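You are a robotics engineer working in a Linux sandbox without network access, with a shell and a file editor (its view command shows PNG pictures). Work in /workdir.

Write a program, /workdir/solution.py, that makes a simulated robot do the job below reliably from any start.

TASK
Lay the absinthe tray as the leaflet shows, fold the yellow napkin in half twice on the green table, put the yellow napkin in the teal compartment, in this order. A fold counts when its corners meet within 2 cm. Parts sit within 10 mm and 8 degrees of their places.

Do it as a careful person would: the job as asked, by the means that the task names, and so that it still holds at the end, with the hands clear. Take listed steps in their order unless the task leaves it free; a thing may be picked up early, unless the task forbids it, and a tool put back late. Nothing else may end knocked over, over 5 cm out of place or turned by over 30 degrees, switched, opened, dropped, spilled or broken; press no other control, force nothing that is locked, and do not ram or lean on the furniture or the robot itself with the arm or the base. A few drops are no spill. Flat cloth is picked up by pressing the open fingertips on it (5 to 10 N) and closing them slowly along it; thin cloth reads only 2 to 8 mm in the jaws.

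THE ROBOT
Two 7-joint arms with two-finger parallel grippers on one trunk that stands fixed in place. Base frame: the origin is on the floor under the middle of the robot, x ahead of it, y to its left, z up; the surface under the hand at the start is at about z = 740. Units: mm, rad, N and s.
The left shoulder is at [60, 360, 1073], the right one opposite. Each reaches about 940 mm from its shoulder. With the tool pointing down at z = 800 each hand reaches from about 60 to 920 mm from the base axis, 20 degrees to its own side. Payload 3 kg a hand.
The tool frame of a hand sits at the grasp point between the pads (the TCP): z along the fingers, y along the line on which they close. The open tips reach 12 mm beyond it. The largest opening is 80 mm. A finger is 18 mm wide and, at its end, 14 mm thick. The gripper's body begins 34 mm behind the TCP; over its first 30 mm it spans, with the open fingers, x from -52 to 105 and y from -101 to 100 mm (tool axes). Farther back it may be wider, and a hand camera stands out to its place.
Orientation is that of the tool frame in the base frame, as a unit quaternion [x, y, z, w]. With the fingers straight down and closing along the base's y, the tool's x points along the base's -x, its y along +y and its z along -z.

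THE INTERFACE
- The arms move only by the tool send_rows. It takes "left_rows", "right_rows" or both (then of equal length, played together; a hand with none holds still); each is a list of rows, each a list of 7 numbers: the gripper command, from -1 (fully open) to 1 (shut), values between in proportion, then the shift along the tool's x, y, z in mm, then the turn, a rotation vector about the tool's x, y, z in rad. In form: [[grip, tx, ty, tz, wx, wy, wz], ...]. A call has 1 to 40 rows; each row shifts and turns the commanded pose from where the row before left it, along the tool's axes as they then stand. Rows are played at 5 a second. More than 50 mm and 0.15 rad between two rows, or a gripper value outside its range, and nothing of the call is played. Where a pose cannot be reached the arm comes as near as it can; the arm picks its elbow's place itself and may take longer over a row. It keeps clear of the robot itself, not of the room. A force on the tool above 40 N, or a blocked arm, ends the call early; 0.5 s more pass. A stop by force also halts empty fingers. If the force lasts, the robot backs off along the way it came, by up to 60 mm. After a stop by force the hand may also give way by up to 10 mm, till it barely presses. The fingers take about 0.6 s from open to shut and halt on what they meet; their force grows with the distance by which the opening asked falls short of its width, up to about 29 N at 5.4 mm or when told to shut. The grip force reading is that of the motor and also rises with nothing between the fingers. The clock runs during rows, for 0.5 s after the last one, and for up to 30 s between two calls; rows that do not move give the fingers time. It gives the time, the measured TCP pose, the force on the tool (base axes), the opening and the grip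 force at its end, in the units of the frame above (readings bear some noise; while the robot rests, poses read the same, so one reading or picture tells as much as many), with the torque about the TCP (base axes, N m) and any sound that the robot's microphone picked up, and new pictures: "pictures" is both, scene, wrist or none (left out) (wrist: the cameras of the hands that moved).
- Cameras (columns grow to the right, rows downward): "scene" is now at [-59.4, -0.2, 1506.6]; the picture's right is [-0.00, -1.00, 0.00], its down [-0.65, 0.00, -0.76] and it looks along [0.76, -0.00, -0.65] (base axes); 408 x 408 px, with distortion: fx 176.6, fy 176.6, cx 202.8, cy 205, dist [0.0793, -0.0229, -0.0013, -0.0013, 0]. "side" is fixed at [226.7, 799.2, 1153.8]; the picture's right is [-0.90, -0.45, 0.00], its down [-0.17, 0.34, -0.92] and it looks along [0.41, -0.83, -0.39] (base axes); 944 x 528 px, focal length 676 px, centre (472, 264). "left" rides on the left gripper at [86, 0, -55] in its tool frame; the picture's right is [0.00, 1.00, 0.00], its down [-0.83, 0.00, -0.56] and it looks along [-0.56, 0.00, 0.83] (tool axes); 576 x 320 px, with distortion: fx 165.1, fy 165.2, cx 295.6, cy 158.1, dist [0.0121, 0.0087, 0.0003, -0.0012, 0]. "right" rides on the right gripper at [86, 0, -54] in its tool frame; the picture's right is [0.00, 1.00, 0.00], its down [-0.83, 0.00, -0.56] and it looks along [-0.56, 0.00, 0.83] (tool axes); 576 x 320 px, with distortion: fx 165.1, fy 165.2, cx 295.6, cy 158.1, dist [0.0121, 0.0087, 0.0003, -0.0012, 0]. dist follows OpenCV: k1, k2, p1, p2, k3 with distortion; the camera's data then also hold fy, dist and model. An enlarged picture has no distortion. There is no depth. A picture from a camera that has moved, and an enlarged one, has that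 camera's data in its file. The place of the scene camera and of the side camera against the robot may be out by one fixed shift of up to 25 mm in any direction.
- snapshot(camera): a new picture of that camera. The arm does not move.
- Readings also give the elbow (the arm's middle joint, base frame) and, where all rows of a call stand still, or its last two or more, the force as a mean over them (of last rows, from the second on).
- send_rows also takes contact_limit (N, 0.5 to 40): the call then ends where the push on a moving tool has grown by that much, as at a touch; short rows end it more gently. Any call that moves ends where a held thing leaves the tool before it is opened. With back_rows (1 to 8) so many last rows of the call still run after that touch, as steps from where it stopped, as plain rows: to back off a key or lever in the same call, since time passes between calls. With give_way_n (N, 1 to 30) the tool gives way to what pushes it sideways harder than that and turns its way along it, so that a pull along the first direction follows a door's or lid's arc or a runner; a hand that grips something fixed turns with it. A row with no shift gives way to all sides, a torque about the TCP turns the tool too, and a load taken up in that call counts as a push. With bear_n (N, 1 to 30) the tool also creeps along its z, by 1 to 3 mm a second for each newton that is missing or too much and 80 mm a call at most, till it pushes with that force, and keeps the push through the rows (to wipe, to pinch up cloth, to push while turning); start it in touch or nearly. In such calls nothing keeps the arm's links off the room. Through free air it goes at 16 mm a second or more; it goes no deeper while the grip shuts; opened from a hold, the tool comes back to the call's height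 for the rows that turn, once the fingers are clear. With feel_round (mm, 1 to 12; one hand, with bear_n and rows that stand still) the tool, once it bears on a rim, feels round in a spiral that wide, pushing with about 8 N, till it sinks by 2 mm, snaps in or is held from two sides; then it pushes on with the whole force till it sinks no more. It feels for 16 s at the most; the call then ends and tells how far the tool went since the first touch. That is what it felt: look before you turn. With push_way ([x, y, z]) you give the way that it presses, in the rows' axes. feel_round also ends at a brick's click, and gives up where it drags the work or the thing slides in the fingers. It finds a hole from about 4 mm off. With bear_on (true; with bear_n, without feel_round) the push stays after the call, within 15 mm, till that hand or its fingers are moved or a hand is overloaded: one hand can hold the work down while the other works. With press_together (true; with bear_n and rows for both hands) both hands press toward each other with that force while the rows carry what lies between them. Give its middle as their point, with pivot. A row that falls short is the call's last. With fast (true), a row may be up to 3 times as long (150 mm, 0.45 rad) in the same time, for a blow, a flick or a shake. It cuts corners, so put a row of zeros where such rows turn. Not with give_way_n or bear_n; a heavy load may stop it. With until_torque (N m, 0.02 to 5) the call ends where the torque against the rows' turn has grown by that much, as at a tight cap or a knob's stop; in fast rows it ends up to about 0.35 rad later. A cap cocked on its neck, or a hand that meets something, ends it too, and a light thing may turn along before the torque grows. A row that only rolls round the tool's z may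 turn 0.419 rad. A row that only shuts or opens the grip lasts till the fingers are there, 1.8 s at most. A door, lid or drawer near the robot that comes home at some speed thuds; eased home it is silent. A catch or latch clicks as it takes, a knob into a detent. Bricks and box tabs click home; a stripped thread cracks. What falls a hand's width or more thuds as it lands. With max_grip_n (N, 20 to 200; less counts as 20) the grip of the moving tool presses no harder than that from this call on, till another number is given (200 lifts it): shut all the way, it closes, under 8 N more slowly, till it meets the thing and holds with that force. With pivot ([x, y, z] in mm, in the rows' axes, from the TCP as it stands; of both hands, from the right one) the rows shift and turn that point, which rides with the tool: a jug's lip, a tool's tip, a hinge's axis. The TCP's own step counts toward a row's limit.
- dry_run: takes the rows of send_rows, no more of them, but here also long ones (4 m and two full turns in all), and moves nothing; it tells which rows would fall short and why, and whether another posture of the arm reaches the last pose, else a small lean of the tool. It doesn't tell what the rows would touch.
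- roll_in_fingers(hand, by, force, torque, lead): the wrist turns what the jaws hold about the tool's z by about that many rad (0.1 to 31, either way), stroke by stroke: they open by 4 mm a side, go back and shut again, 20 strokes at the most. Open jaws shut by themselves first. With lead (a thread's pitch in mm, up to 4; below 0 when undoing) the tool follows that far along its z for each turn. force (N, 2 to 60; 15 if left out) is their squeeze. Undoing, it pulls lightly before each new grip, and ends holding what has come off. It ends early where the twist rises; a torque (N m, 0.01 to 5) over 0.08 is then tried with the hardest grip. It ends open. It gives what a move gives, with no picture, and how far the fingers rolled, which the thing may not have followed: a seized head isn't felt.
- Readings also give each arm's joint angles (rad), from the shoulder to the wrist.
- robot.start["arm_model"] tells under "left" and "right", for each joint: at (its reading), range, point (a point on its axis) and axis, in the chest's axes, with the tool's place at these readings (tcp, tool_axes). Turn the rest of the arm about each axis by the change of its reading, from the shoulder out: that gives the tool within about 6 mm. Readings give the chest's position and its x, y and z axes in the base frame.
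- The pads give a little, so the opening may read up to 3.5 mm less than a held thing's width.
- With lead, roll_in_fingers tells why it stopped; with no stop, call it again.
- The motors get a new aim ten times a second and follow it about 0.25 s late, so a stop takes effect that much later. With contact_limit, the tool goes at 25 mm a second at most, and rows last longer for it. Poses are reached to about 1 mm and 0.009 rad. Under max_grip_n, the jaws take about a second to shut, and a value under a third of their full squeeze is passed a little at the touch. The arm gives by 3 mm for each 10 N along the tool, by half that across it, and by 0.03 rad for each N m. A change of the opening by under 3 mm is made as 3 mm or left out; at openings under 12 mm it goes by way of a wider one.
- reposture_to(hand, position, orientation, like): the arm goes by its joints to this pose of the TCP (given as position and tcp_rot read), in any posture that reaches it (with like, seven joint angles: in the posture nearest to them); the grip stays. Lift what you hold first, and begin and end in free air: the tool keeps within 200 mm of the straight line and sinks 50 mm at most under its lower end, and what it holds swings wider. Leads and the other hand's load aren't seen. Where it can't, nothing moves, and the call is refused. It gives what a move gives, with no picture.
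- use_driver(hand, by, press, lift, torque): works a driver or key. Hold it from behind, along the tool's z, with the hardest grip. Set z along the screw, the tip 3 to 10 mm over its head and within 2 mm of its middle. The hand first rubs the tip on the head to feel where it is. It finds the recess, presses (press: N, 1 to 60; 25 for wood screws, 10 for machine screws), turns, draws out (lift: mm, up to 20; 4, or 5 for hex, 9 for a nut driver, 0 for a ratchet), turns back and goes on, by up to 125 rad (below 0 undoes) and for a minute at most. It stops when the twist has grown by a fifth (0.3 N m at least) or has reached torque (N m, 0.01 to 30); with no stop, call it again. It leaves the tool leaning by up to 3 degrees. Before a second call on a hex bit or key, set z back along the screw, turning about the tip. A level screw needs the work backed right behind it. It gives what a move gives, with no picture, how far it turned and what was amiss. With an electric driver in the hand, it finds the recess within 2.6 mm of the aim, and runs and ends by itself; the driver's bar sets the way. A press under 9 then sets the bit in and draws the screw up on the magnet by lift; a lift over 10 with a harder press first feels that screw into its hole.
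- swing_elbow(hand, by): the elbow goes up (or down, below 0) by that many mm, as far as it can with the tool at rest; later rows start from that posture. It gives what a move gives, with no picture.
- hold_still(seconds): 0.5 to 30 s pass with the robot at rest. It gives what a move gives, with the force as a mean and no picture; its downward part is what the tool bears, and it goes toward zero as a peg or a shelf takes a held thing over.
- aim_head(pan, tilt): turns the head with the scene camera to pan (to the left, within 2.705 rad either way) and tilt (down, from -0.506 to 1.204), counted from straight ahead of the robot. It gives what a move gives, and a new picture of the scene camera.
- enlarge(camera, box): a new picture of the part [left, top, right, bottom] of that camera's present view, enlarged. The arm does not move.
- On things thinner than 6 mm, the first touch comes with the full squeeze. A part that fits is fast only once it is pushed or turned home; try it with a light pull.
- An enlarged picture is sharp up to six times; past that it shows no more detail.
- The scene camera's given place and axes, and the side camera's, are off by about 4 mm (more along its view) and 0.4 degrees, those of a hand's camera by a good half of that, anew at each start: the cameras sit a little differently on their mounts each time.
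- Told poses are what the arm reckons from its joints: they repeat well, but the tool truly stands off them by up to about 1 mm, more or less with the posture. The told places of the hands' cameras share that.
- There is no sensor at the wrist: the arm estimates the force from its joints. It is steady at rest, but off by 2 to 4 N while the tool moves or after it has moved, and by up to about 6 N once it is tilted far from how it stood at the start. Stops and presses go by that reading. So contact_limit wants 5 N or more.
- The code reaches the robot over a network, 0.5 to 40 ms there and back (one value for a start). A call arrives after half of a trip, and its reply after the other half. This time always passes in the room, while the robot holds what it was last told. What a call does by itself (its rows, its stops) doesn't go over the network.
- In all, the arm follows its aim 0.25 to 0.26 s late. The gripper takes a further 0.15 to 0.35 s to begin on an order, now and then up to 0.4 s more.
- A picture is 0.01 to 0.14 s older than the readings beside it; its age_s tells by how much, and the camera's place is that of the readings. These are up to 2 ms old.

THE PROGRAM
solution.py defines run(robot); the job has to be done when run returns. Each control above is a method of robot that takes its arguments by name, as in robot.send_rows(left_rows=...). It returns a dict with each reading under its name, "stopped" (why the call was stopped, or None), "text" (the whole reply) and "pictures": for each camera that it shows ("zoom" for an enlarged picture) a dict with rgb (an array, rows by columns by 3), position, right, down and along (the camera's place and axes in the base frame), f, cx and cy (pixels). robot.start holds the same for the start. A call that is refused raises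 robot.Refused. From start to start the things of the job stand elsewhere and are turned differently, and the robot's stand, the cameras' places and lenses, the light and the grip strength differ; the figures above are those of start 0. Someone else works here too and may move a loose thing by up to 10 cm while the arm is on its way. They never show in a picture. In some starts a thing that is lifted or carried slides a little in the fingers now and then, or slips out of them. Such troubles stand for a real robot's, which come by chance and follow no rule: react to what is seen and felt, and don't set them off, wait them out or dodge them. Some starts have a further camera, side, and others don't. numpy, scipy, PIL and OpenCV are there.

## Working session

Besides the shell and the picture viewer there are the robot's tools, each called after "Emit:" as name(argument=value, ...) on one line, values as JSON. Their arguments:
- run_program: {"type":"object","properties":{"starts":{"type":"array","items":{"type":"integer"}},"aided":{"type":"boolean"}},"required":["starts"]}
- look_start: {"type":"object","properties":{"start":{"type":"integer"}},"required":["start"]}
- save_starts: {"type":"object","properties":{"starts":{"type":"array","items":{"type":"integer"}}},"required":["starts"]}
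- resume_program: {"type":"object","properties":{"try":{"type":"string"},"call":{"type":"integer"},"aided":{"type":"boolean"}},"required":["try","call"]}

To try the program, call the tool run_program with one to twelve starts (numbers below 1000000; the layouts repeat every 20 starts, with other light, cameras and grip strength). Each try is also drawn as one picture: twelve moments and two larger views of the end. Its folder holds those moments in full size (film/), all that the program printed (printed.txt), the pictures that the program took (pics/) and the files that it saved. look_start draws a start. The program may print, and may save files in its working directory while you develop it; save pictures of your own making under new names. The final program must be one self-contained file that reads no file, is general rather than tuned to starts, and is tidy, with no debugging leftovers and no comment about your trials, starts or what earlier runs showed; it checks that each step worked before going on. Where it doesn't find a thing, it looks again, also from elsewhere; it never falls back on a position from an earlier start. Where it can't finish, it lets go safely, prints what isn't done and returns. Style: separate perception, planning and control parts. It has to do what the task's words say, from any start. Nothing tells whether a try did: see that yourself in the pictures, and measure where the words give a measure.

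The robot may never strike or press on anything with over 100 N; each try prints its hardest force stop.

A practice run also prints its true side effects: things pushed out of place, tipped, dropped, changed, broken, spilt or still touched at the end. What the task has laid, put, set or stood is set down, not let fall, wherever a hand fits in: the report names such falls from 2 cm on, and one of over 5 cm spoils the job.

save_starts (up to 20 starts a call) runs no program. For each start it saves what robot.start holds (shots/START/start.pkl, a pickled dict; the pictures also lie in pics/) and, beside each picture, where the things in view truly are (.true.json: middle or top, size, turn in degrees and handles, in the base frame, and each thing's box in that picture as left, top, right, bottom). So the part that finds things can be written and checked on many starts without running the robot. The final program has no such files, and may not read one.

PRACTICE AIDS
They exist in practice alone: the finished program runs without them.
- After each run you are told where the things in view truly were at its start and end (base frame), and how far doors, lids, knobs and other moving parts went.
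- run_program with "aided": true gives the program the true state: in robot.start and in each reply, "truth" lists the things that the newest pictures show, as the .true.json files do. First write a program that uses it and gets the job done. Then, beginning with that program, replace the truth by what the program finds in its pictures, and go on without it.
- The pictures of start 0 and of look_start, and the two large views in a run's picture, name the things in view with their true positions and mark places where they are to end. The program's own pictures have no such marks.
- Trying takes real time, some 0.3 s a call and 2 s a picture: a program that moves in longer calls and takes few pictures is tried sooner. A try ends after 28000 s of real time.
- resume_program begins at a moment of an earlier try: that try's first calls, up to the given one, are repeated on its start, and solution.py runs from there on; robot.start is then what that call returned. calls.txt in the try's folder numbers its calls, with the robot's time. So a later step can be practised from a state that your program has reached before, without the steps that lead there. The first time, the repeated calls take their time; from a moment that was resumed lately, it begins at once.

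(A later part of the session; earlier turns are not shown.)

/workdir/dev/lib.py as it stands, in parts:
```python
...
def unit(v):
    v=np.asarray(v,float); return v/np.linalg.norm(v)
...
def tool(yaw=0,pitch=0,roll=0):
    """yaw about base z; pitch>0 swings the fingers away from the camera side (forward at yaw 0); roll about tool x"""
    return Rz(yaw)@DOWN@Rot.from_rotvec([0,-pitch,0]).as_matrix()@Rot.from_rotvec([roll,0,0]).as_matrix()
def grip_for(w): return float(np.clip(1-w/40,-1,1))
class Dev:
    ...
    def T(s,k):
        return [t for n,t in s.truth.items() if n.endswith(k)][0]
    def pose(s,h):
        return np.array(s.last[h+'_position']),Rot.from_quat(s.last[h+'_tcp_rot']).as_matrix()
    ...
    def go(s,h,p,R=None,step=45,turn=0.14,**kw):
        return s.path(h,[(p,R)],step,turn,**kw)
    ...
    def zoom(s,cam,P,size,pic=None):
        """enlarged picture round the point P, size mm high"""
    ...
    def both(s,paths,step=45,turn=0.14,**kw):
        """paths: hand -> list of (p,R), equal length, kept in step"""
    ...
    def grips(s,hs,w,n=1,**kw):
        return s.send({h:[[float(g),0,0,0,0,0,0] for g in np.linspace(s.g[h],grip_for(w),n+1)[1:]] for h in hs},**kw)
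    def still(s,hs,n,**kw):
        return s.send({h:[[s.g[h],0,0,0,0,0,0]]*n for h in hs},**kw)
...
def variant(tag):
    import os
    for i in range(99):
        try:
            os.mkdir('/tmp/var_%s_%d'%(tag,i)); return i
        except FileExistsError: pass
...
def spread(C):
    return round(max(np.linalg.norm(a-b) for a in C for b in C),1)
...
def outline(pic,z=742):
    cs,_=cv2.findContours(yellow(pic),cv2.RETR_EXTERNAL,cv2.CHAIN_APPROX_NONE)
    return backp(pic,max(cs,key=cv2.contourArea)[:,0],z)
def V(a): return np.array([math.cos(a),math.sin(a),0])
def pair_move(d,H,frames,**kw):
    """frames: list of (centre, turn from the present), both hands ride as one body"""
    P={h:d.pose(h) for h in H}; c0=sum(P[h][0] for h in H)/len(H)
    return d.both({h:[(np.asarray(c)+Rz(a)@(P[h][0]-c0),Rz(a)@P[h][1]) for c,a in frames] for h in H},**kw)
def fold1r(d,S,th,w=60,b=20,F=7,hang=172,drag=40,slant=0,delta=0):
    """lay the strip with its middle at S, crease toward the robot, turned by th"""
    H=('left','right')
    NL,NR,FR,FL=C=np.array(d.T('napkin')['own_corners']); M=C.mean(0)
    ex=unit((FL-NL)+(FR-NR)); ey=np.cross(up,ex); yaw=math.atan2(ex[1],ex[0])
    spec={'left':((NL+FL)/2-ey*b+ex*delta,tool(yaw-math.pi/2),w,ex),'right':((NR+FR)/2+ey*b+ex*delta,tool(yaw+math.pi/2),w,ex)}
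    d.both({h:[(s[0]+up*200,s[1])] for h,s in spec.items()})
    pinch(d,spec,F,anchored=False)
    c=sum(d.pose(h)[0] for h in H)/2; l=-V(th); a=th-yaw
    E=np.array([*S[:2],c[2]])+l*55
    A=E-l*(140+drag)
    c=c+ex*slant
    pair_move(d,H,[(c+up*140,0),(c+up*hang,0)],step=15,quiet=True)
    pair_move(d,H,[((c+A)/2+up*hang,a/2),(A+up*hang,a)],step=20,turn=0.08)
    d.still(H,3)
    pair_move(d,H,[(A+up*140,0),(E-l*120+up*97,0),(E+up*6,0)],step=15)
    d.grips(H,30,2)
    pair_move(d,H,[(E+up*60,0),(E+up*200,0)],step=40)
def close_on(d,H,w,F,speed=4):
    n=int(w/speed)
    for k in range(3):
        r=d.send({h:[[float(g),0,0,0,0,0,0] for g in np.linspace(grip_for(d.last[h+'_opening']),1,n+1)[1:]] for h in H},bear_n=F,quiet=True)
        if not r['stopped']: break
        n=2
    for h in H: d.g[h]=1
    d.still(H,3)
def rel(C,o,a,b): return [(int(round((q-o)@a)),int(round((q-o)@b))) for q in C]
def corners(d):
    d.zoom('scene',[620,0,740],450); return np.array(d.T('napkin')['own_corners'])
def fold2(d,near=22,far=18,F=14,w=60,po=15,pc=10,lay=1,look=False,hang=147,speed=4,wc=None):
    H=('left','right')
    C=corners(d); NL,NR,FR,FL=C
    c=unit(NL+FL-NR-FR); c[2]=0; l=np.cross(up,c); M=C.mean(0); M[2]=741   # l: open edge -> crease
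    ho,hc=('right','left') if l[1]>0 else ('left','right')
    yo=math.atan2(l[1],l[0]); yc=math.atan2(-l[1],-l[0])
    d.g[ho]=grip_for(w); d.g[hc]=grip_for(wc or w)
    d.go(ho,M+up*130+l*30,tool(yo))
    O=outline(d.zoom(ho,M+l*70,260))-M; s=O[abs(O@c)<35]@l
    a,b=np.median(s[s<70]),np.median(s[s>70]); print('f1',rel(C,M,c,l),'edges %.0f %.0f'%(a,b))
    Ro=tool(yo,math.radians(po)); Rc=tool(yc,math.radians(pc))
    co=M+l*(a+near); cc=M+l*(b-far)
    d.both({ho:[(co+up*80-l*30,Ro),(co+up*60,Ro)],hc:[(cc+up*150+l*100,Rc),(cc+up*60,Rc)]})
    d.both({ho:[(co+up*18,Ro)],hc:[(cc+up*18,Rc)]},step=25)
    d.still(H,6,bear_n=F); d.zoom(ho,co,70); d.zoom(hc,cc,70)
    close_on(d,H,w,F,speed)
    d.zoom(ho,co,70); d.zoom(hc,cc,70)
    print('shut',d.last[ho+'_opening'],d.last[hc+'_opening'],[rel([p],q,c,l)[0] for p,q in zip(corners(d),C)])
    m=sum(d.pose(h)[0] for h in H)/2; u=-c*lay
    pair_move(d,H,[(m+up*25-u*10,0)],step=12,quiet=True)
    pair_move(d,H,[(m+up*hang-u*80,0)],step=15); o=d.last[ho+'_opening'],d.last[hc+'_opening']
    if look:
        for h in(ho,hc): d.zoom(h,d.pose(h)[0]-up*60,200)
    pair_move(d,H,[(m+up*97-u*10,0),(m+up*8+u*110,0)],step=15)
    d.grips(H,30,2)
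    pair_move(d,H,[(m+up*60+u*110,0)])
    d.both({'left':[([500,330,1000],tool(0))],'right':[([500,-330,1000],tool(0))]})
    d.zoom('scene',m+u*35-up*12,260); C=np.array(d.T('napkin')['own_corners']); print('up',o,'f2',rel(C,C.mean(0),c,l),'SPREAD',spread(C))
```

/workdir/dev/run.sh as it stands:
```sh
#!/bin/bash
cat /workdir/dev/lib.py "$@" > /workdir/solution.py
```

View /tmp/m.png

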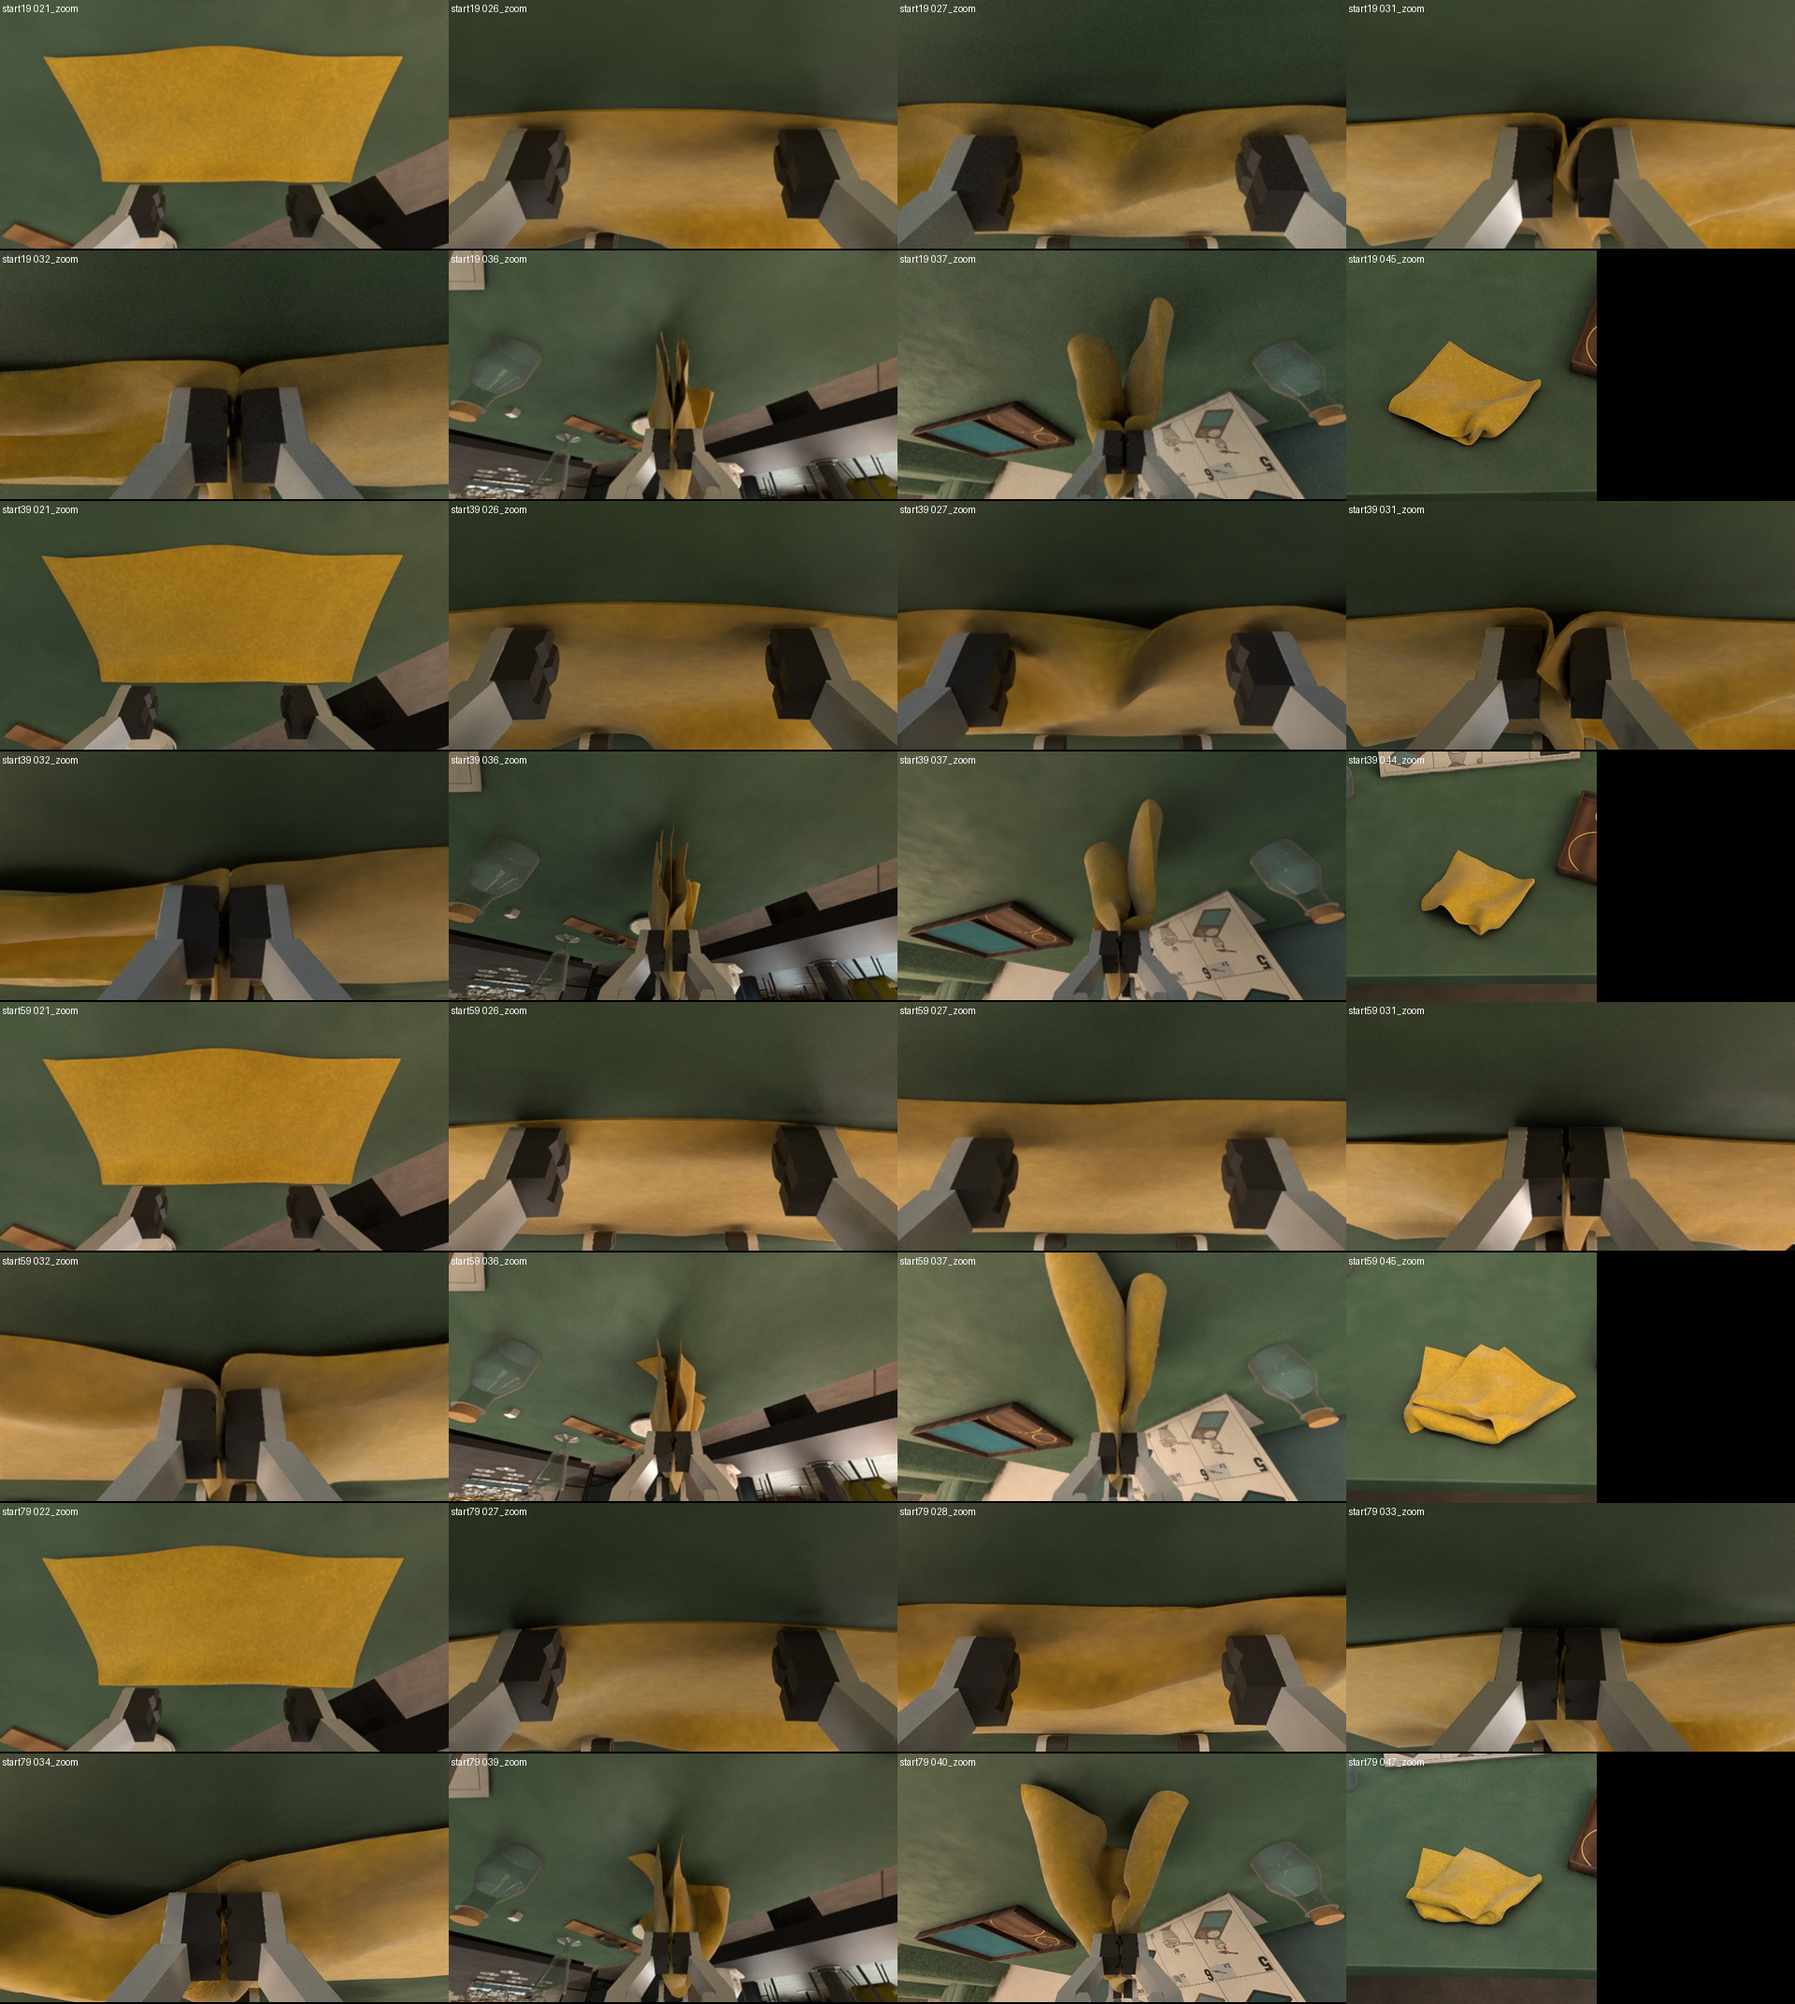

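```bash
cd /workdir; cat >> dev/lib.py <<'E'
def grab2(d,near=14,far=28,F=12,w=60,po=15,pc=15,speed=4,wc=None,shift=0):
    H=('left','right')
    C=corners(d); NL,NR,FR,FL=C
    c=unit(NL+FL-NR-FR); c[2]=0; l=np.cross(up,c); M=C.mean(0); M[2]=741   # l: open edge -> crease
    ho,hc=('right','left') if l[1]>0 else ('left','right')
    yo=math.atan2(l[1],l[0]); yc=math.atan2(-l[1],-l[0])
    d.g[ho]=grip_for(w); d.g[hc]=grip_for(wc or w)
    d.go(ho,M+up*130+l*30,tool(yo))
    O=outline(d.zoom(ho,M+l*70,260))-M; s=O[abs(O@c)<35]@l
    a,b=np.median(s[s<70]),np.median(s[s>70])
    Ro=tool(yo,math.radians(po)); Rc=tool(yc,math.radians(pc))
    co=M+l*(a+near); cc=M+l*(b-far)+c*shift
    d.both({ho:[(co+up*80-l*30,Ro),(co+up*60,Ro)],hc:[(cc+up*150+l*100,Rc),(cc+up*60,Rc)]})
    d.both({ho:[(co+up*18,Ro)],hc:[(cc+up*18,Rc)]},step=25)
    d.still(H,6,bear_n=F)
    close_on(d,H,w,F,speed)
    print('edges %.0f %.0f'%(a,b),'shut',d.last[ho+'_opening'],d.last[hc+'_opening'],[rel([p],q,c,l)[0] for p,q in zip(corners(d),C)])
    return ho,hc,c,l
def report(d,tag,c,l,z=False):
    C=corners(d); m=C.mean(0)
    print(tag,' '.join(','.join('%.0f'%((q-m)@a) for a in ((c,l,up) if z else (c,l))) for q in C),'| S',spread(C))
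E
cat > dev/e14.py <<'E'
def run(robot):
    d=Dev(robot); d.zoom('scene',[650,0,740],380); H=('left','right')
    P=[dict(F=12),dict(F=12,near=22),dict(F=14,far=36),dict(F=14,near=22,far=22)]
    p=P[variant('e14')]; print(p)
    front=d.T('table')['top'][0]-350
    fold1r(d,[front+185,0],math.radians(-45))
    d.both({'left':[([500,330,1000],tool(0))],'right':[([500,-330,1000],tool(0))]})
    ho,hc,c,l=grab2(d,**p)
    m=sum(d.pose(h)[0] for h in H)/2
    pair_move(d,H,[(m+up*25,0)],step=12,quiet=True)
    pair_move(d,H,[(m+up*175,0)],step=15); d.still(H,4); report(d,'hang %.1f %.1f'%(d.last[ho+'_opening'],d.last[hc+'_opening']),c,l,True)
    d.both({ho:[(d.pose(ho)[0]-l*4,None)],hc:[(d.pose(hc)[0]+l*4,None)]},step=2);d.still(H,4); report(d,'taut %.1f %.1f'%(d.last[ho+'_opening'],d.last[hc+'_opening']),c,l,True)
    for h in(ho,hc): d.zoom(h,d.pose(h)[0]-up*60,200)
    for sgn,a,b in[(1,80,100),(-1,80,100),(1,110,130)]:
        u=-c*sgn
        pair_move(d,H,[(m+up*175-u*a,0)],step=25); d.still(H,3)
        pair_move(d,H,[(m+up*145-u*a,0),(m+up*100-u*(a-70 if a<100 else a-120),0),(m+up*8+u*b,0)],step=15)
        report(d,'lay %d %d'%(sgn,a+b),c,l)
        if a<100: pair_move(d,H,[(m+up*175-u*20,0)],step=20)
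    d.grips(H,30,2)
    pair_move(d,H,[(m+up*60+u*b,0)])
    d.both({'left':[([500,330,1000],tool(0))],'right':[([500,-330,1000],tool(0))]})
    report(d,'free',c,l); d.zoom('scene',m+u*55-up*12,260)
E
rm -rf /tmp/var_e14*; dev/run.sh dev/e14.py
```

```text
(no output)
```

Emit:
run_program(starts=[19,39,59,79], aided=true)

```text
start 19: the program ran to its end; ended at 97 s after 50 calls; force stops 0; side effects: none; picture: runs/019_start19/film.png
truly, at the start (base frame, mm): walnut serving tray middle [637.0, -381.0, 751.0], turned -22.0 degrees; corked water carafe middle [810.0, 212.0, 794.0], turned 175.0 degrees; green-rimmed saucer middle [526.0, 243.0, 749.0], turned -25.0 degrees; absinthe glass middle [634.0, 485.0, 803.0], turned 75.0 degrees; slotted spoon middle [543.0, 376.0, 760.0], turned 177.0 degrees; sugar cube middle [776.0, 412.0, 748.0], turned 60.0 degrees; yellow napkin middle [616.0, 4.0, 740.0], its own corners [[453.0, 154.0, 741.0], [466.0, -148.0, 741.0], [770.0, -141.0, 741.0], [756.0, 162.0, 741.0]], 100% lying open; green table top [770.0, 0.0, 740.0], turned -90.0 degrees; teal compartment top [612.0, -442.0, 746.0], turned -22.0 degrees; spoon rest middle [562.0, 375.0, 749.0], turned -93.0 degrees; leaflet middle [983.0, -56.0, 873.0], turned -81.0 degrees
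truly, at the end (base frame, mm): walnut serving tray middle [637.0, -381.0, 751.0], turned -22.0 degrees; corked water carafe middle [810.0, 212.0, 794.0], turned 175.0 degrees; green-rimmed saucer middle [526.0, 243.0, 749.0], turned -25.0 degrees; absinthe glass middle [634.0, 485.0, 803.0], turned 75.0 degrees; slotted spoon middle [543.0, 376.0, 760.0], turned 177.0 degrees; sugar cube middle [776.0, 412.0, 748.0], turned 60.0 degrees; yellow napkin middle [542.0, -58.0, 748.0], its own corners [[650.0, -45.0, 741.0], [634.0, -35.0, 741.0], [635.0, -40.0, 741.0], [635.0, -40.0, 744.0]], 25% lying open; green table top [770.0, 0.0, 740.0], turned -90.0 degrees; teal compartment top [612.0, -442.0, 746.0], turned -22.0 degrees; spoon rest middle [562.0, 375.0, 749.0], turned -93.0 degrees
{'F': 14, 'far': 36}
edges -9 159 shut 4.1 3.1 [(-20, 10), (24, 4), (26, 3), (-23, 13)]
hang 3.4 3.1 18,-8,-3 -11,3,-1 -23,1,1 17,4,3 | S 42.6
taut 3.1 3.1 14,-8,-3 -8,4,-1 -20,2,0 14,3,4 | S 36.0
lay 1 180 6,-19 -3,18 -8,12 4,-11 | S 37.6
lay -1 180 -5,-4 -3,1 -3,1 12,1 | S 17.9
SHORT left [-2. -0. -5.] []
lay 1 240 4,-11 1,6 -3,1 -2,3 | S 17.5
SHORT left [ 3. -1.  6.] []
free 4,-12 1,7 -2,3 -2,3 | S 18.9

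start 39: the program ran to its end; ended at 101 s after 50 calls; force stops 0; side effects: none; picture: runs/019_start39/film.png
truly, at the start (base frame, mm): walnut serving tray middle [637.0, -380.0, 751.0], turned -22.0 degrees; corked water carafe middle [810.0, 212.0, 794.0], turned 175.0 degrees; green-rimmed saucer middle [526.0, 243.0, 749.0], turned -25.0 degrees; absinthe glass middle [634.0, 485.0, 803.0], turned 75.0 degrees; slotted spoon middle [543.0, 376.0, 760.0], turned 177.0 degrees; sugar cube middle [776.0, 413.0, 748.0], turned 60.0 degrees; yellow napkin middle [616.0, 4.0, 740.0], its own corners [[453.0, 154.0, 741.0], [466.0, -148.0, 741.0], [770.0, -140.0, 741.0], [756.0, 162.0, 741.0]], 100% lying open; green table top [770.0, 0.0, 740.0], turned -90.0 degrees; teal compartment top [612.0, -442.0, 746.0], turned -22.0 degrees; spoon rest middle [562.0, 375.0, 749.0], turned -93.0 degrees; leaflet middle [983.0, -55.0, 873.0], turned -81.0 degrees
truly, at the end (base frame, mm): walnut serving tray middle [637.0, -380.0, 751.0], turned -22.0 degrees; corked water carafe middle [810.0, 212.0, 794.0], turned 175.0 degrees; green-rimmed saucer middle [526.0, 243.0, 749.0], turned -25.0 degrees; absinthe glass middle [634.0, 485.0, 803.0], turned 75.0 degrees; slotted spoon middle [543.0, 376.0, 760.0], turned 177.0 degrees; sugar cube middle [776.0, 413.0, 748.0], turned 60.0 degrees; yellow napkin middle [552.0, -59.0, 744.0], its own corners [[665.0, -46.0, 741.0], [647.0, -36.0, 741.0], [635.0, -58.0, 741.0], [651.0, -40.0, 742.0]], 28% lying open; green table top [770.0, 0.0, 740.0], turned -90.0 degrees; teal compartment top [612.0, -442.0, 746.0], turned -22.0 degrees; spoon rest middle [562.0, 375.0, 749.0], turned -93.0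 degrees
{'F': 12, 'near': 22}
edges -9 159 shut 10.9 7.3 [(-23, 6), (23, 3), (23, 6), (-26, 7)]
hang 4.2 2.8 3,-13,-6 -7,-2,-4 -5,10,5 9,6,4 | S 26.6
taut 4.2 2.8 3,-12,-6 -1,1,-6 -9,4,10 7,7,4 | S 25.7
lay 1 180 11,-9 6,8 -25,-1 7,2 | S 36.6
lay -1 180 -5,-8 -8,1 -4,0 17,6 | S 26.5
lay 1 240 10,-10 5,5 -19,0 5,5 | S 30.9
free 10,-12 5,8 -19,2 5,2 | S 32.3

start 59: the program ran to its end; ended at 96 s after 50 calls; force stops 0; side effects: none; picture: runs/019_start59/film.png
truly, at the start (base frame, mm): walnut serving tray middle [637.0, -381.0, 751.0], turned -22.0 degrees; corked water carafe middle [810.0, 212.0, 794.0], turned 175.0 degrees; green-rimmed saucer middle [526.0, 243.0, 749.0], turned -25.0 degrees; absinthe glass middle [634.0, 485.0, 803.0], turned 75.0 degrees; slotted spoon middle [543.0, 376.0, 760.0], turned 177.0 degrees; sugar cube middle [776.0, 412.0, 748.0], turned 60.0 degrees; yellow napkin middle [616.0, 4.0, 740.0], its own corners [[453.0, 154.0, 741.0], [466.0, -148.0, 741.0], [770.0, -141.0, 741.0], [756.0, 162.0, 741.0]], 100% lying open; green table top [770.0, 0.0, 740.0], turned -90.0 degrees; teal compartment top [612.0, -442.0, 746.0], turned -22.0 degrees; spoon rest middle [562.0, 375.0, 749.0], turned -93.0 degrees
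truly, at the end (base frame, mm): walnut serving tray middle [637.0, -381.0, 751.0], turned -22.0 degrees; corked water carafe middle [810.0, 212.0, 794.0], turned 175.0 degrees; green-rimmed saucer middle [526.0, 243.0, 749.0], turned -25.0 degrees; absinthe glass middle [634.0, 485.0, 803.0], turned 75.0 degrees; slotted spoon middle [543.0, 376.0, 760.0], turned 177.0 degrees; sugar cube middle [776.0, 412.0, 748.0], turned 60.0 degrees; yellow napkin middle [556.0, -62.0, 750.0], its own corners [[668.0, -47.0, 741.0], [644.0, -36.0, 741.0], [638.0, -47.0, 741.0], [635.0, -97.0, 741.0]], 27% lying open; green table top [770.0, 0.0, 740.0], turned -90.0 degrees; teal compartment top [612.0, -442.0, 746.0], turned -22.0 degrees; spoon rest middle [562.0, 375.0, 749.0], turned -93.0 degrees
{'F': 14, 'near': 22, 'far': 22}
edges -10 158 shut 2.9 1.9 [(-27, -3), (29, 6), (30, 1), (-51, -5)]
hang 2.9 1.9 7,-19,-16 -11,4,-14 -11,4,-9 15,11,39 | S 62.9
taut 2.9 1.9 8,-18,-16 -10,6,-14 -15,5,-9 17,8,40 | S 62.3
lay 1 180 17,-14 9,13 -13,2 -13,-0 | S 33.8
lay -1 180 -12,0 -30,5 -40,-3 82,-2 | S 121.7
lay 1 240 21,-10 13,14 2,10 -36,-14 | S 56.9
free 22,-9 14,16 1,13 -37,-19 | S 61.7

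start 79: the program ran to its end; ended at 97 s after 50 calls; force stops 0; side effects: none; picture: runs/019_start79/film.png
truly, at the start (base frame, mm): walnut serving tray middle [637.0, -381.0, 751.0], turned -22.0 degrees; corked water carafe middle [810.0, 212.0, 794.0], turned 175.0 degrees; green-rimmed saucer middle [526.0, 243.0, 749.0], turned -25.0 degrees; absinthe glass middle [634.0, 485.0, 803.0], turned 75.0 degrees; slotted spoon middle [543.0, 376.0, 760.0], turned 177.0 degrees; sugar cube middle [776.0, 412.0, 748.0], turned 60.0 degrees; yellow napkin middle [616.0, 4.0, 740.0], its own corners [[453.0, 154.0, 741.0], [466.0, -148.0, 741.0], [770.0, -141.0, 741.0], [756.0, 162.0, 741.0]], 100% lying open; green table top [770.0, 0.0, 740.0], turned -90.0 degrees; teal compartment top [612.0, -442.0, 746.0], turned -22.0 degrees; spoon rest middle [562.0, 375.0, 749.0], turned -93.0 degrees
truly, at the end (base frame, mm): walnut serving tray middle [637.0, -381.0, 751.0], turned -22.0 degrees; corked water carafe middle [810.0, 212.0, 794.0], turned 175.0 degrees; green-rimmed saucer middle [526.0, 243.0, 749.0], turned -25.0 degrees; absinthe glass middle [634.0, 485.0, 803.0], turned 75.0 degrees; slotted spoon middle [543.0, 376.0, 760.0], turned 177.0 degrees; sugar cube middle [776.0, 412.0, 748.0], turned 60.0 degrees; yellow napkin middle [556.0, -57.0, 749.0], its own corners [[660.0, -38.0, 741.0], [643.0, -28.0, 741.0], [640.0, -36.0, 741.0], [653.0, -39.0, 742.0]], 25% lying open; green table top [770.0, 0.0, 740.0], turned -90.0 degrees; teal compartment top [612.0, -442.0, 746.0], turned -22.0 degrees; spoon rest middle [562.0, 375.0, 749.0], turned -93.0 degrees
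{'F': 12}
edges -10 159 shut 6.5 2.6 [(-20, 8), (20, 16), (28, 11), (-24, 10)]
hang 4.3 2.6 12,-3,-4 -12,-7,-4 -11,-4,0 11,14,8 | S 32.9
taut 4.3 2.6 12,-2,-6 -12,-6,-0 -11,1,1 12,7,6 | S 27.6
lay 1 180 23,-5 -18,6 -25,-1 20,0 | S 48.2
lay -1 180 -2,-2 -5,-2 -6,2 13,3 | S 20.5
lay 1 240 7,-8 1,7 -6,5 -1,-4 | S 18.0
free 5,-10 1,9 -7,6 -0,-5 | S 20.1
```

```bash
cd /workdir; python - <<'E'
s=open('/workdir/dev/lib.py').read()
s=s.replace("slant=0,delta=0):","slant=0,delta=0,away=False):").replace("l=-V(th); a=th-yaw","l=V(th) if away else -V(th); a=th-yaw")
s=s.replace("""    c=unit(NL+FL-NR-FR); c[2]=0; l=np.cross(up,c); M=C.mean(0); M[2]=741   # l: open edge -> crease
    ho,hc=('right','left') if l[1]>0 else ('left','right')
    yo=math.atan2(l[1],l[0]); yc=math.atan2(-l[1],-l[0])
    d.g[ho]=grip_for(w); d.g[hc]=grip_for(wc or w)
    d.go(ho,M+up*130+l*30,tool(yo))
    O=outline(d.zoom(ho,M+l*70,260))-M; s=O[abs(O@c)<35]@l
    a,b=np.median(s[s<70]),np.median(s[s>70])
    Ro""","""    c=unit(NL+FL-NR-FR); c[2]=0; l=np.cross(up,c); M=C.mean(0); M[2]=741   # l: open edge -> crease
    l*=np.sign((np.array(d.T('napkin')['centre'])-M)@l)
    ho,hc=('right','left') if l[1]>0 else ('left','right')
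    yo=math.atan2(l[1],l[0]); yc=math.atan2(-l[1],-l[0])
    d.g[ho]=grip_for(w); d.g[hc]=grip_for(wc or w)
    d.go(ho,M+up*130+l*30,tool(yo))
    O=outline(d.zoom(ho,M+l*70,260))-M; s=O[abs(O@c)<35]@l
    a,b=np.median(s[s<70]),np.median(s[s>70])
    Ro""")
s=s.replace("""    d.still(H,6,bear_n=F)
    close_on(d,H,w,F,speed)
    print('edges""","""    d.still(H,6,bear_n=F); d.zoom(ho,co,70)
    close_on(d,H,w,F,speed); d.zoom(ho,co,70)
    print('edges""")
open('/workdir/dev/lib.py','w').write(s)
E
cat > dev/e15.py <<'E'
def run(robot):
    d=Dev(robot); d.zoom('scene',[650,0,740],380); H=('left','right')
    P=[dict(F=8,near=9,far=34),dict(F=12,near=9,far=34),dict(F=8,near=13,far=34),dict(F=12,near=15,far=34)]
    p=P[variant('e15')]; print(p)
    front=d.T('table')['top'][0]-350
    fold1r(d,[front+175,0],math.radians(-45),away=True)
    d.both({'left':[([500,330,1000],tool(0))],'right':[([500,-330,1000],tool(0))]})
    ho,hc,c,l=grab2(d,**p)
    m=sum(d.pose(h)[0] for h in H)/2
    pair_move(d,H,[(m+up*25,0)],step=12,quiet=True)
    pair_move(d,H,[(m+up*175,0)],step=15)
    d.both({ho:[(d.pose(ho)[0]-l*3,None)],hc:[(d.pose(hc)[0]+l*3,None)]},step=2);d.still(H,4); report(d,'taut %.1f %.1f'%(d.last[ho+'_opening'],d.last[hc+'_opening']),c,l,True)
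    for h in(ho,): d.zoom(h,d.pose(h)[0]-up*60,200)
    for sgn,a,b in[(1,110,130)]:
        u=-c*sgn
        pair_move(d,H,[(m+up*175-u*a,0)],step=25); d.still(H,3)
        pair_move(d,H,[(m+up*145-u*a,0),(m+up*100-u*(a-70 if a<100 else a-120),0),(m+up*8+u*b,0)],step=15)
    d.grips(H,30,2)
    pair_move(d,H,[(m+up*60+u*b,0)])
    d.both({'left':[([500,330,1000],tool(0))],'right':[([500,-330,1000],tool(0))]})
    report(d,'free',c,l); d.zoom('scene',m+u*55-up*12,260)
E
rm -rf /tmp/var_e15*; dev/run.sh dev/e15.py
```

```text
(no output)
```

Emit:
run_program(starts=[19,39,59,79], aided=true)

```text
start 19: the program ran to its end; ended at 89 s after 38 calls; force stops 0; side effects: none; picture: runs/020_start19/film.png
truly, at the start (base frame, mm): walnut serving tray middle [637.0, -381.0, 751.0], turned -22.0 degrees; corked water carafe middle [810.0, 212.0, 794.0], turned 175.0 degrees; green-rimmed saucer middle [526.0, 243.0, 749.0], turned -25.0 degrees; absinthe glass middle [634.0, 485.0, 803.0], turned 75.0 degrees; slotted spoon middle [543.0, 376.0, 760.0], turned 177.0 degrees; sugar cube middle [776.0, 412.0, 748.0], turned 60.0 degrees; yellow napkin middle [616.0, 4.0, 740.0], its own corners [[453.0, 154.0, 741.0], [466.0, -148.0, 741.0], [770.0, -141.0, 741.0], [756.0, 162.0, 741.0]], 100% lying open; green table top [770.0, 0.0, 740.0], turned -90.0 degrees; teal compartment top [612.0, -442.0, 746.0], turned -22.0 degrees; spoon rest middle [562.0, 375.0, 749.0], turned -93.0 degrees; leaflet middle [983.0, -56.0, 873.0], turned -81.0 degrees
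truly, at the end (base frame, mm): walnut serving tray middle [637.0, -381.0, 751.0], turned -22.0 degrees; corked water carafe middle [810.0, 212.0, 794.0], turned 175.0 degrees; green-rimmed saucer middle [526.0, 243.0, 749.0], turned -25.0 degrees; absinthe glass middle [634.0, 485.0, 803.0], turned 75.0 degrees; slotted spoon middle [543.0, 376.0, 760.0], turned 177.0 degrees; sugar cube middle [776.0, 412.0, 748.0], turned 60.0 degrees; yellow napkin middle [539.0, -51.0, 744.0], its own corners [[531.0, 58.0, 742.0], [524.0, 38.0, 741.0], [539.0, 47.0, 741.0], [535.0, 51.0, 741.0]], 28% lying open; green table top [770.0, 0.0, 740.0], turned -90.0 degrees; teal compartment top [612.0, -442.0, 746.0], turned -22.0 degrees; spoon rest middle [562.0, 375.0, 749.0], turned -93.0 degrees
{'F': 8, 'near': 13, 'far': 34}
edges -8 148 shut 4.1 2.0 [(-25, -6), (25, 0), (23, -4), (-25, -8)]
taut 3.7 2.0 17,-2,-2 -17,-4,9 -15,3,-4 14,2,-2 | S 36.4
free 6,-7 -13,1 4,6 4,0 | S 21.2

start 39: the program ran to its end; ended at 78 s after 38 calls; force stops 0; side effects: none; picture: runs/020_start39/film.png
truly, at the start (base frame, mm): walnut serving tray middle [637.0, -380.0, 751.0], turned -22.0 degrees; corked water carafe middle [810.0, 212.0, 794.0], turned 175.0 degrees; green-rimmed saucer middle [526.0, 243.0, 749.0], turned -25.0 degrees; absinthe glass middle [634.0, 485.0, 803.0], turned 75.0 degrees; slotted spoon middle [543.0, 376.0, 760.0], turned 177.0 degrees; sugar cube middle [776.0, 413.0, 748.0], turned 60.0 degrees; yellow napkin middle [616.0, 4.0, 740.0], its own corners [[453.0, 154.0, 741.0], [466.0, -148.0, 741.0], [770.0, -140.0, 741.0], [756.0, 162.0, 741.0]], 100% lying open; green table top [770.0, 0.0, 740.0], turned -90.0 degrees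; teal compartment top [612.0, -442.0, 746.0], turned -22.0 degrees; spoon rest middle [562.0, 375.0, 749.0], turned -93.0 degrees; leaflet middle [983.0, -55.0, 873.0], turned -81.0 degrees
truly, at the end (base frame, mm): walnut serving tray middle [637.0, -380.0, 751.0], turned -22.0 degrees; corked water carafe middle [810.0, 212.0, 794.0], turned 175.0 degrees; green-rimmed saucer middle [526.0, 243.0, 749.0], turned -25.0 degrees; absinthe glass middle [634.0, 485.0, 803.0], turned 75.0 degrees; slotted spoon middle [543.0, 376.0, 760.0], turned 177.0 degrees; sugar cube middle [776.0, 413.0, 748.0], turned 60.0 degrees; yellow napkin middle [533.0, -63.0, 751.0], its own corners [[511.0, 33.0, 742.0], [526.0, 2.0, 741.0], [542.0, 14.0, 741.0], [532.0, 52.0, 741.0]], 24% lying open; green table top [770.0, 0.0, 740.0], turned -90.0 degrees; teal compartment top [612.0, -442.0, 746.0], turned -22.0 degrees; spoon rest middle [562.0, 375.0, 749.0], turned -93.0 degrees
{'F': 12, 'near': 15, 'far': 34}
edges -6 152 shut 3.6 7.6 [(-29, -3), (27, 7), (28, 3), (-24, -5)]
taut 3.4 2.2 12,-0,24 -17,7,-6 -13,8,-10 18,-15,-8 | S 43.1
free -6,-17 -18,15 2,18 22,-15 | S 50.4

start 59: the program ran to its end; ended at 74 s after 39 calls; force stops 0; side effects: none; picture: runs/020_start59/film.png
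truly, at the start (base frame, mm): walnut serving tray middle [637.0, -381.0, 751.0], turned -22.0 degrees; corked water carafe middle [810.0, 212.0, 794.0], turned 175.0 degrees; green-rimmed saucer middle [526.0, 243.0, 749.0], turned -25.0 degrees; absinthe glass middle [634.0, 485.0, 803.0], turned 75.0 degrees; slotted spoon middle [543.0, 376.0, 760.0], turned 177.0 degrees; sugar cube middle [776.0, 412.0, 748.0], turned 60.0 degrees; yellow napkin middle [616.0, 4.0, 740.0], its own corners [[453.0, 154.0, 741.0], [466.0, -148.0, 741.0], [770.0, -141.0, 741.0], [756.0, 162.0, 741.0]], 100% lying open; green table top [770.0, 0.0, 740.0], turned -90.0 degrees; teal compartment top [612.0, -442.0, 746.0], turned -22.0 degrees; spoon rest middle [562.0, 375.0, 749.0], turned -93.0 degrees
truly, at the end (base frame, mm): walnut serving tray middle [637.0, -381.0, 751.0], turned -22.0 degrees; corked water carafe middle [810.0, 212.0, 794.0], turned 175.0 degrees; green-rimmed saucer middle [526.0, 243.0, 749.0], turned -25.0 degrees; absinthe glass middle [634.0, 485.0, 803.0], turned 75.0 degrees; slotted spoon middle [543.0, 376.0, 760.0], turned 177.0 degrees; sugar cube middle [776.0, 412.0, 748.0], turned 60.0 degrees; yellow napkin middle [544.0, -48.0, 745.0], its own corners [[533.0, 59.0, 742.0], [522.0, 40.0, 741.0], [545.0, 47.0, 741.0], [535.0, 55.0, 741.0]], 27% lying open; green table top [770.0, 0.0, 740.0], turned -90.0 degrees; teal compartment top [612.0, -442.0, 746.0], turned -22.0 degrees; spoon rest middle [562.0, 375.0, 749.0], turned -93.0 degrees
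{'F': 8, 'near': 9, 'far': 34}
edges -4 149 shut 2.5 1.8 [(-23, -5), (23, 3), (21, 0), (-23, -10)]
taut 2.5 1.8 16,-5,-1 -20,0,8 -9,8,-6 12,-3,-2 | S 37.7
SHORT left [ 3. -2.  4.] []
free 6,-7 -16,-1 5,10 4,-2 | S 24.0

start 79: the program ran to its end; ended at 85 s after 39 calls; force stops 0; side effects: none; picture: runs/020_start79/film.png
truly, at the start (base frame, mm): walnut serving tray middle [637.0, -381.0, 751.0], turned -22.0 degrees; corked water carafe middle [810.0, 212.0, 794.0], turned 175.0 degrees; green-rimmed saucer middle [526.0, 243.0, 749.0], turned -25.0 degrees; absinthe glass middle [634.0, 485.0, 803.0], turned 75.0 degrees; slotted spoon middle [543.0, 376.0, 760.0], turned 177.0 degrees; sugar cube middle [776.0, 412.0, 748.0], turned 60.0 degrees; yellow napkin middle [616.0, 4.0, 740.0], its own corners [[453.0, 154.0, 741.0], [466.0, -148.0, 741.0], [770.0, -141.0, 741.0], [756.0, 162.0, 741.0]], 100% lying open; green table top [770.0, 0.0, 740.0], turned -90.0 degrees; teal compartment top [612.0, -442.0, 746.0], turned -22.0 degrees; spoon rest middle [562.0, 375.0, 749.0], turned -93.0 degrees
truly, at the end (base frame, mm): walnut serving tray middle [637.0, -381.0, 751.0], turned -22.0 degrees; corked water carafe middle [810.0, 212.0, 794.0], turned 175.0 degrees; green-rimmed saucer middle [526.0, 243.0, 749.0], turned -25.0 degrees; absinthe glass middle [634.0, 485.0, 803.0], turned 75.0 degrees; slotted spoon middle [543.0, 376.0, 760.0], turned 177.0 degrees; sugar cube middle [776.0, 412.0, 748.0], turned 60.0 degrees; yellow napkin middle [543.0, -63.0, 750.0], its own corners [[570.0, 22.0, 744.0], [536.0, -19.0, 740.0], [531.0, 11.0, 741.0], [542.0, 51.0, 741.0]], 26% lying open; green table top [770.0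, 0.0, 740.0], turned -90.0 degrees; teal compartment top [612.0, -442.0, 746.0], turned -22.0 degrees; spoon rest middle [562.0, 375.0, 749.0], turned -93.0 degrees
{'F': 12, 'near': 9, 'far': 34}
edges -4 150 shut 7.0 6.7 [(-30, 2), (27, 10), (27, 8), (-25, -4)]
taut 2.4 2.2 23,21,7 -27,12,3 -16,-10,-6 19,-23,-4 | S 57.7
SHORT right [0. 1. 5.] []
free 22,14 -31,18 -13,-6 23,-26 | S 70.3
```

```bash
cd /workdir; SL=2,3,4,7,9 dev/mont.py 020_ 5 384
```

```text
(1920, 860)
```

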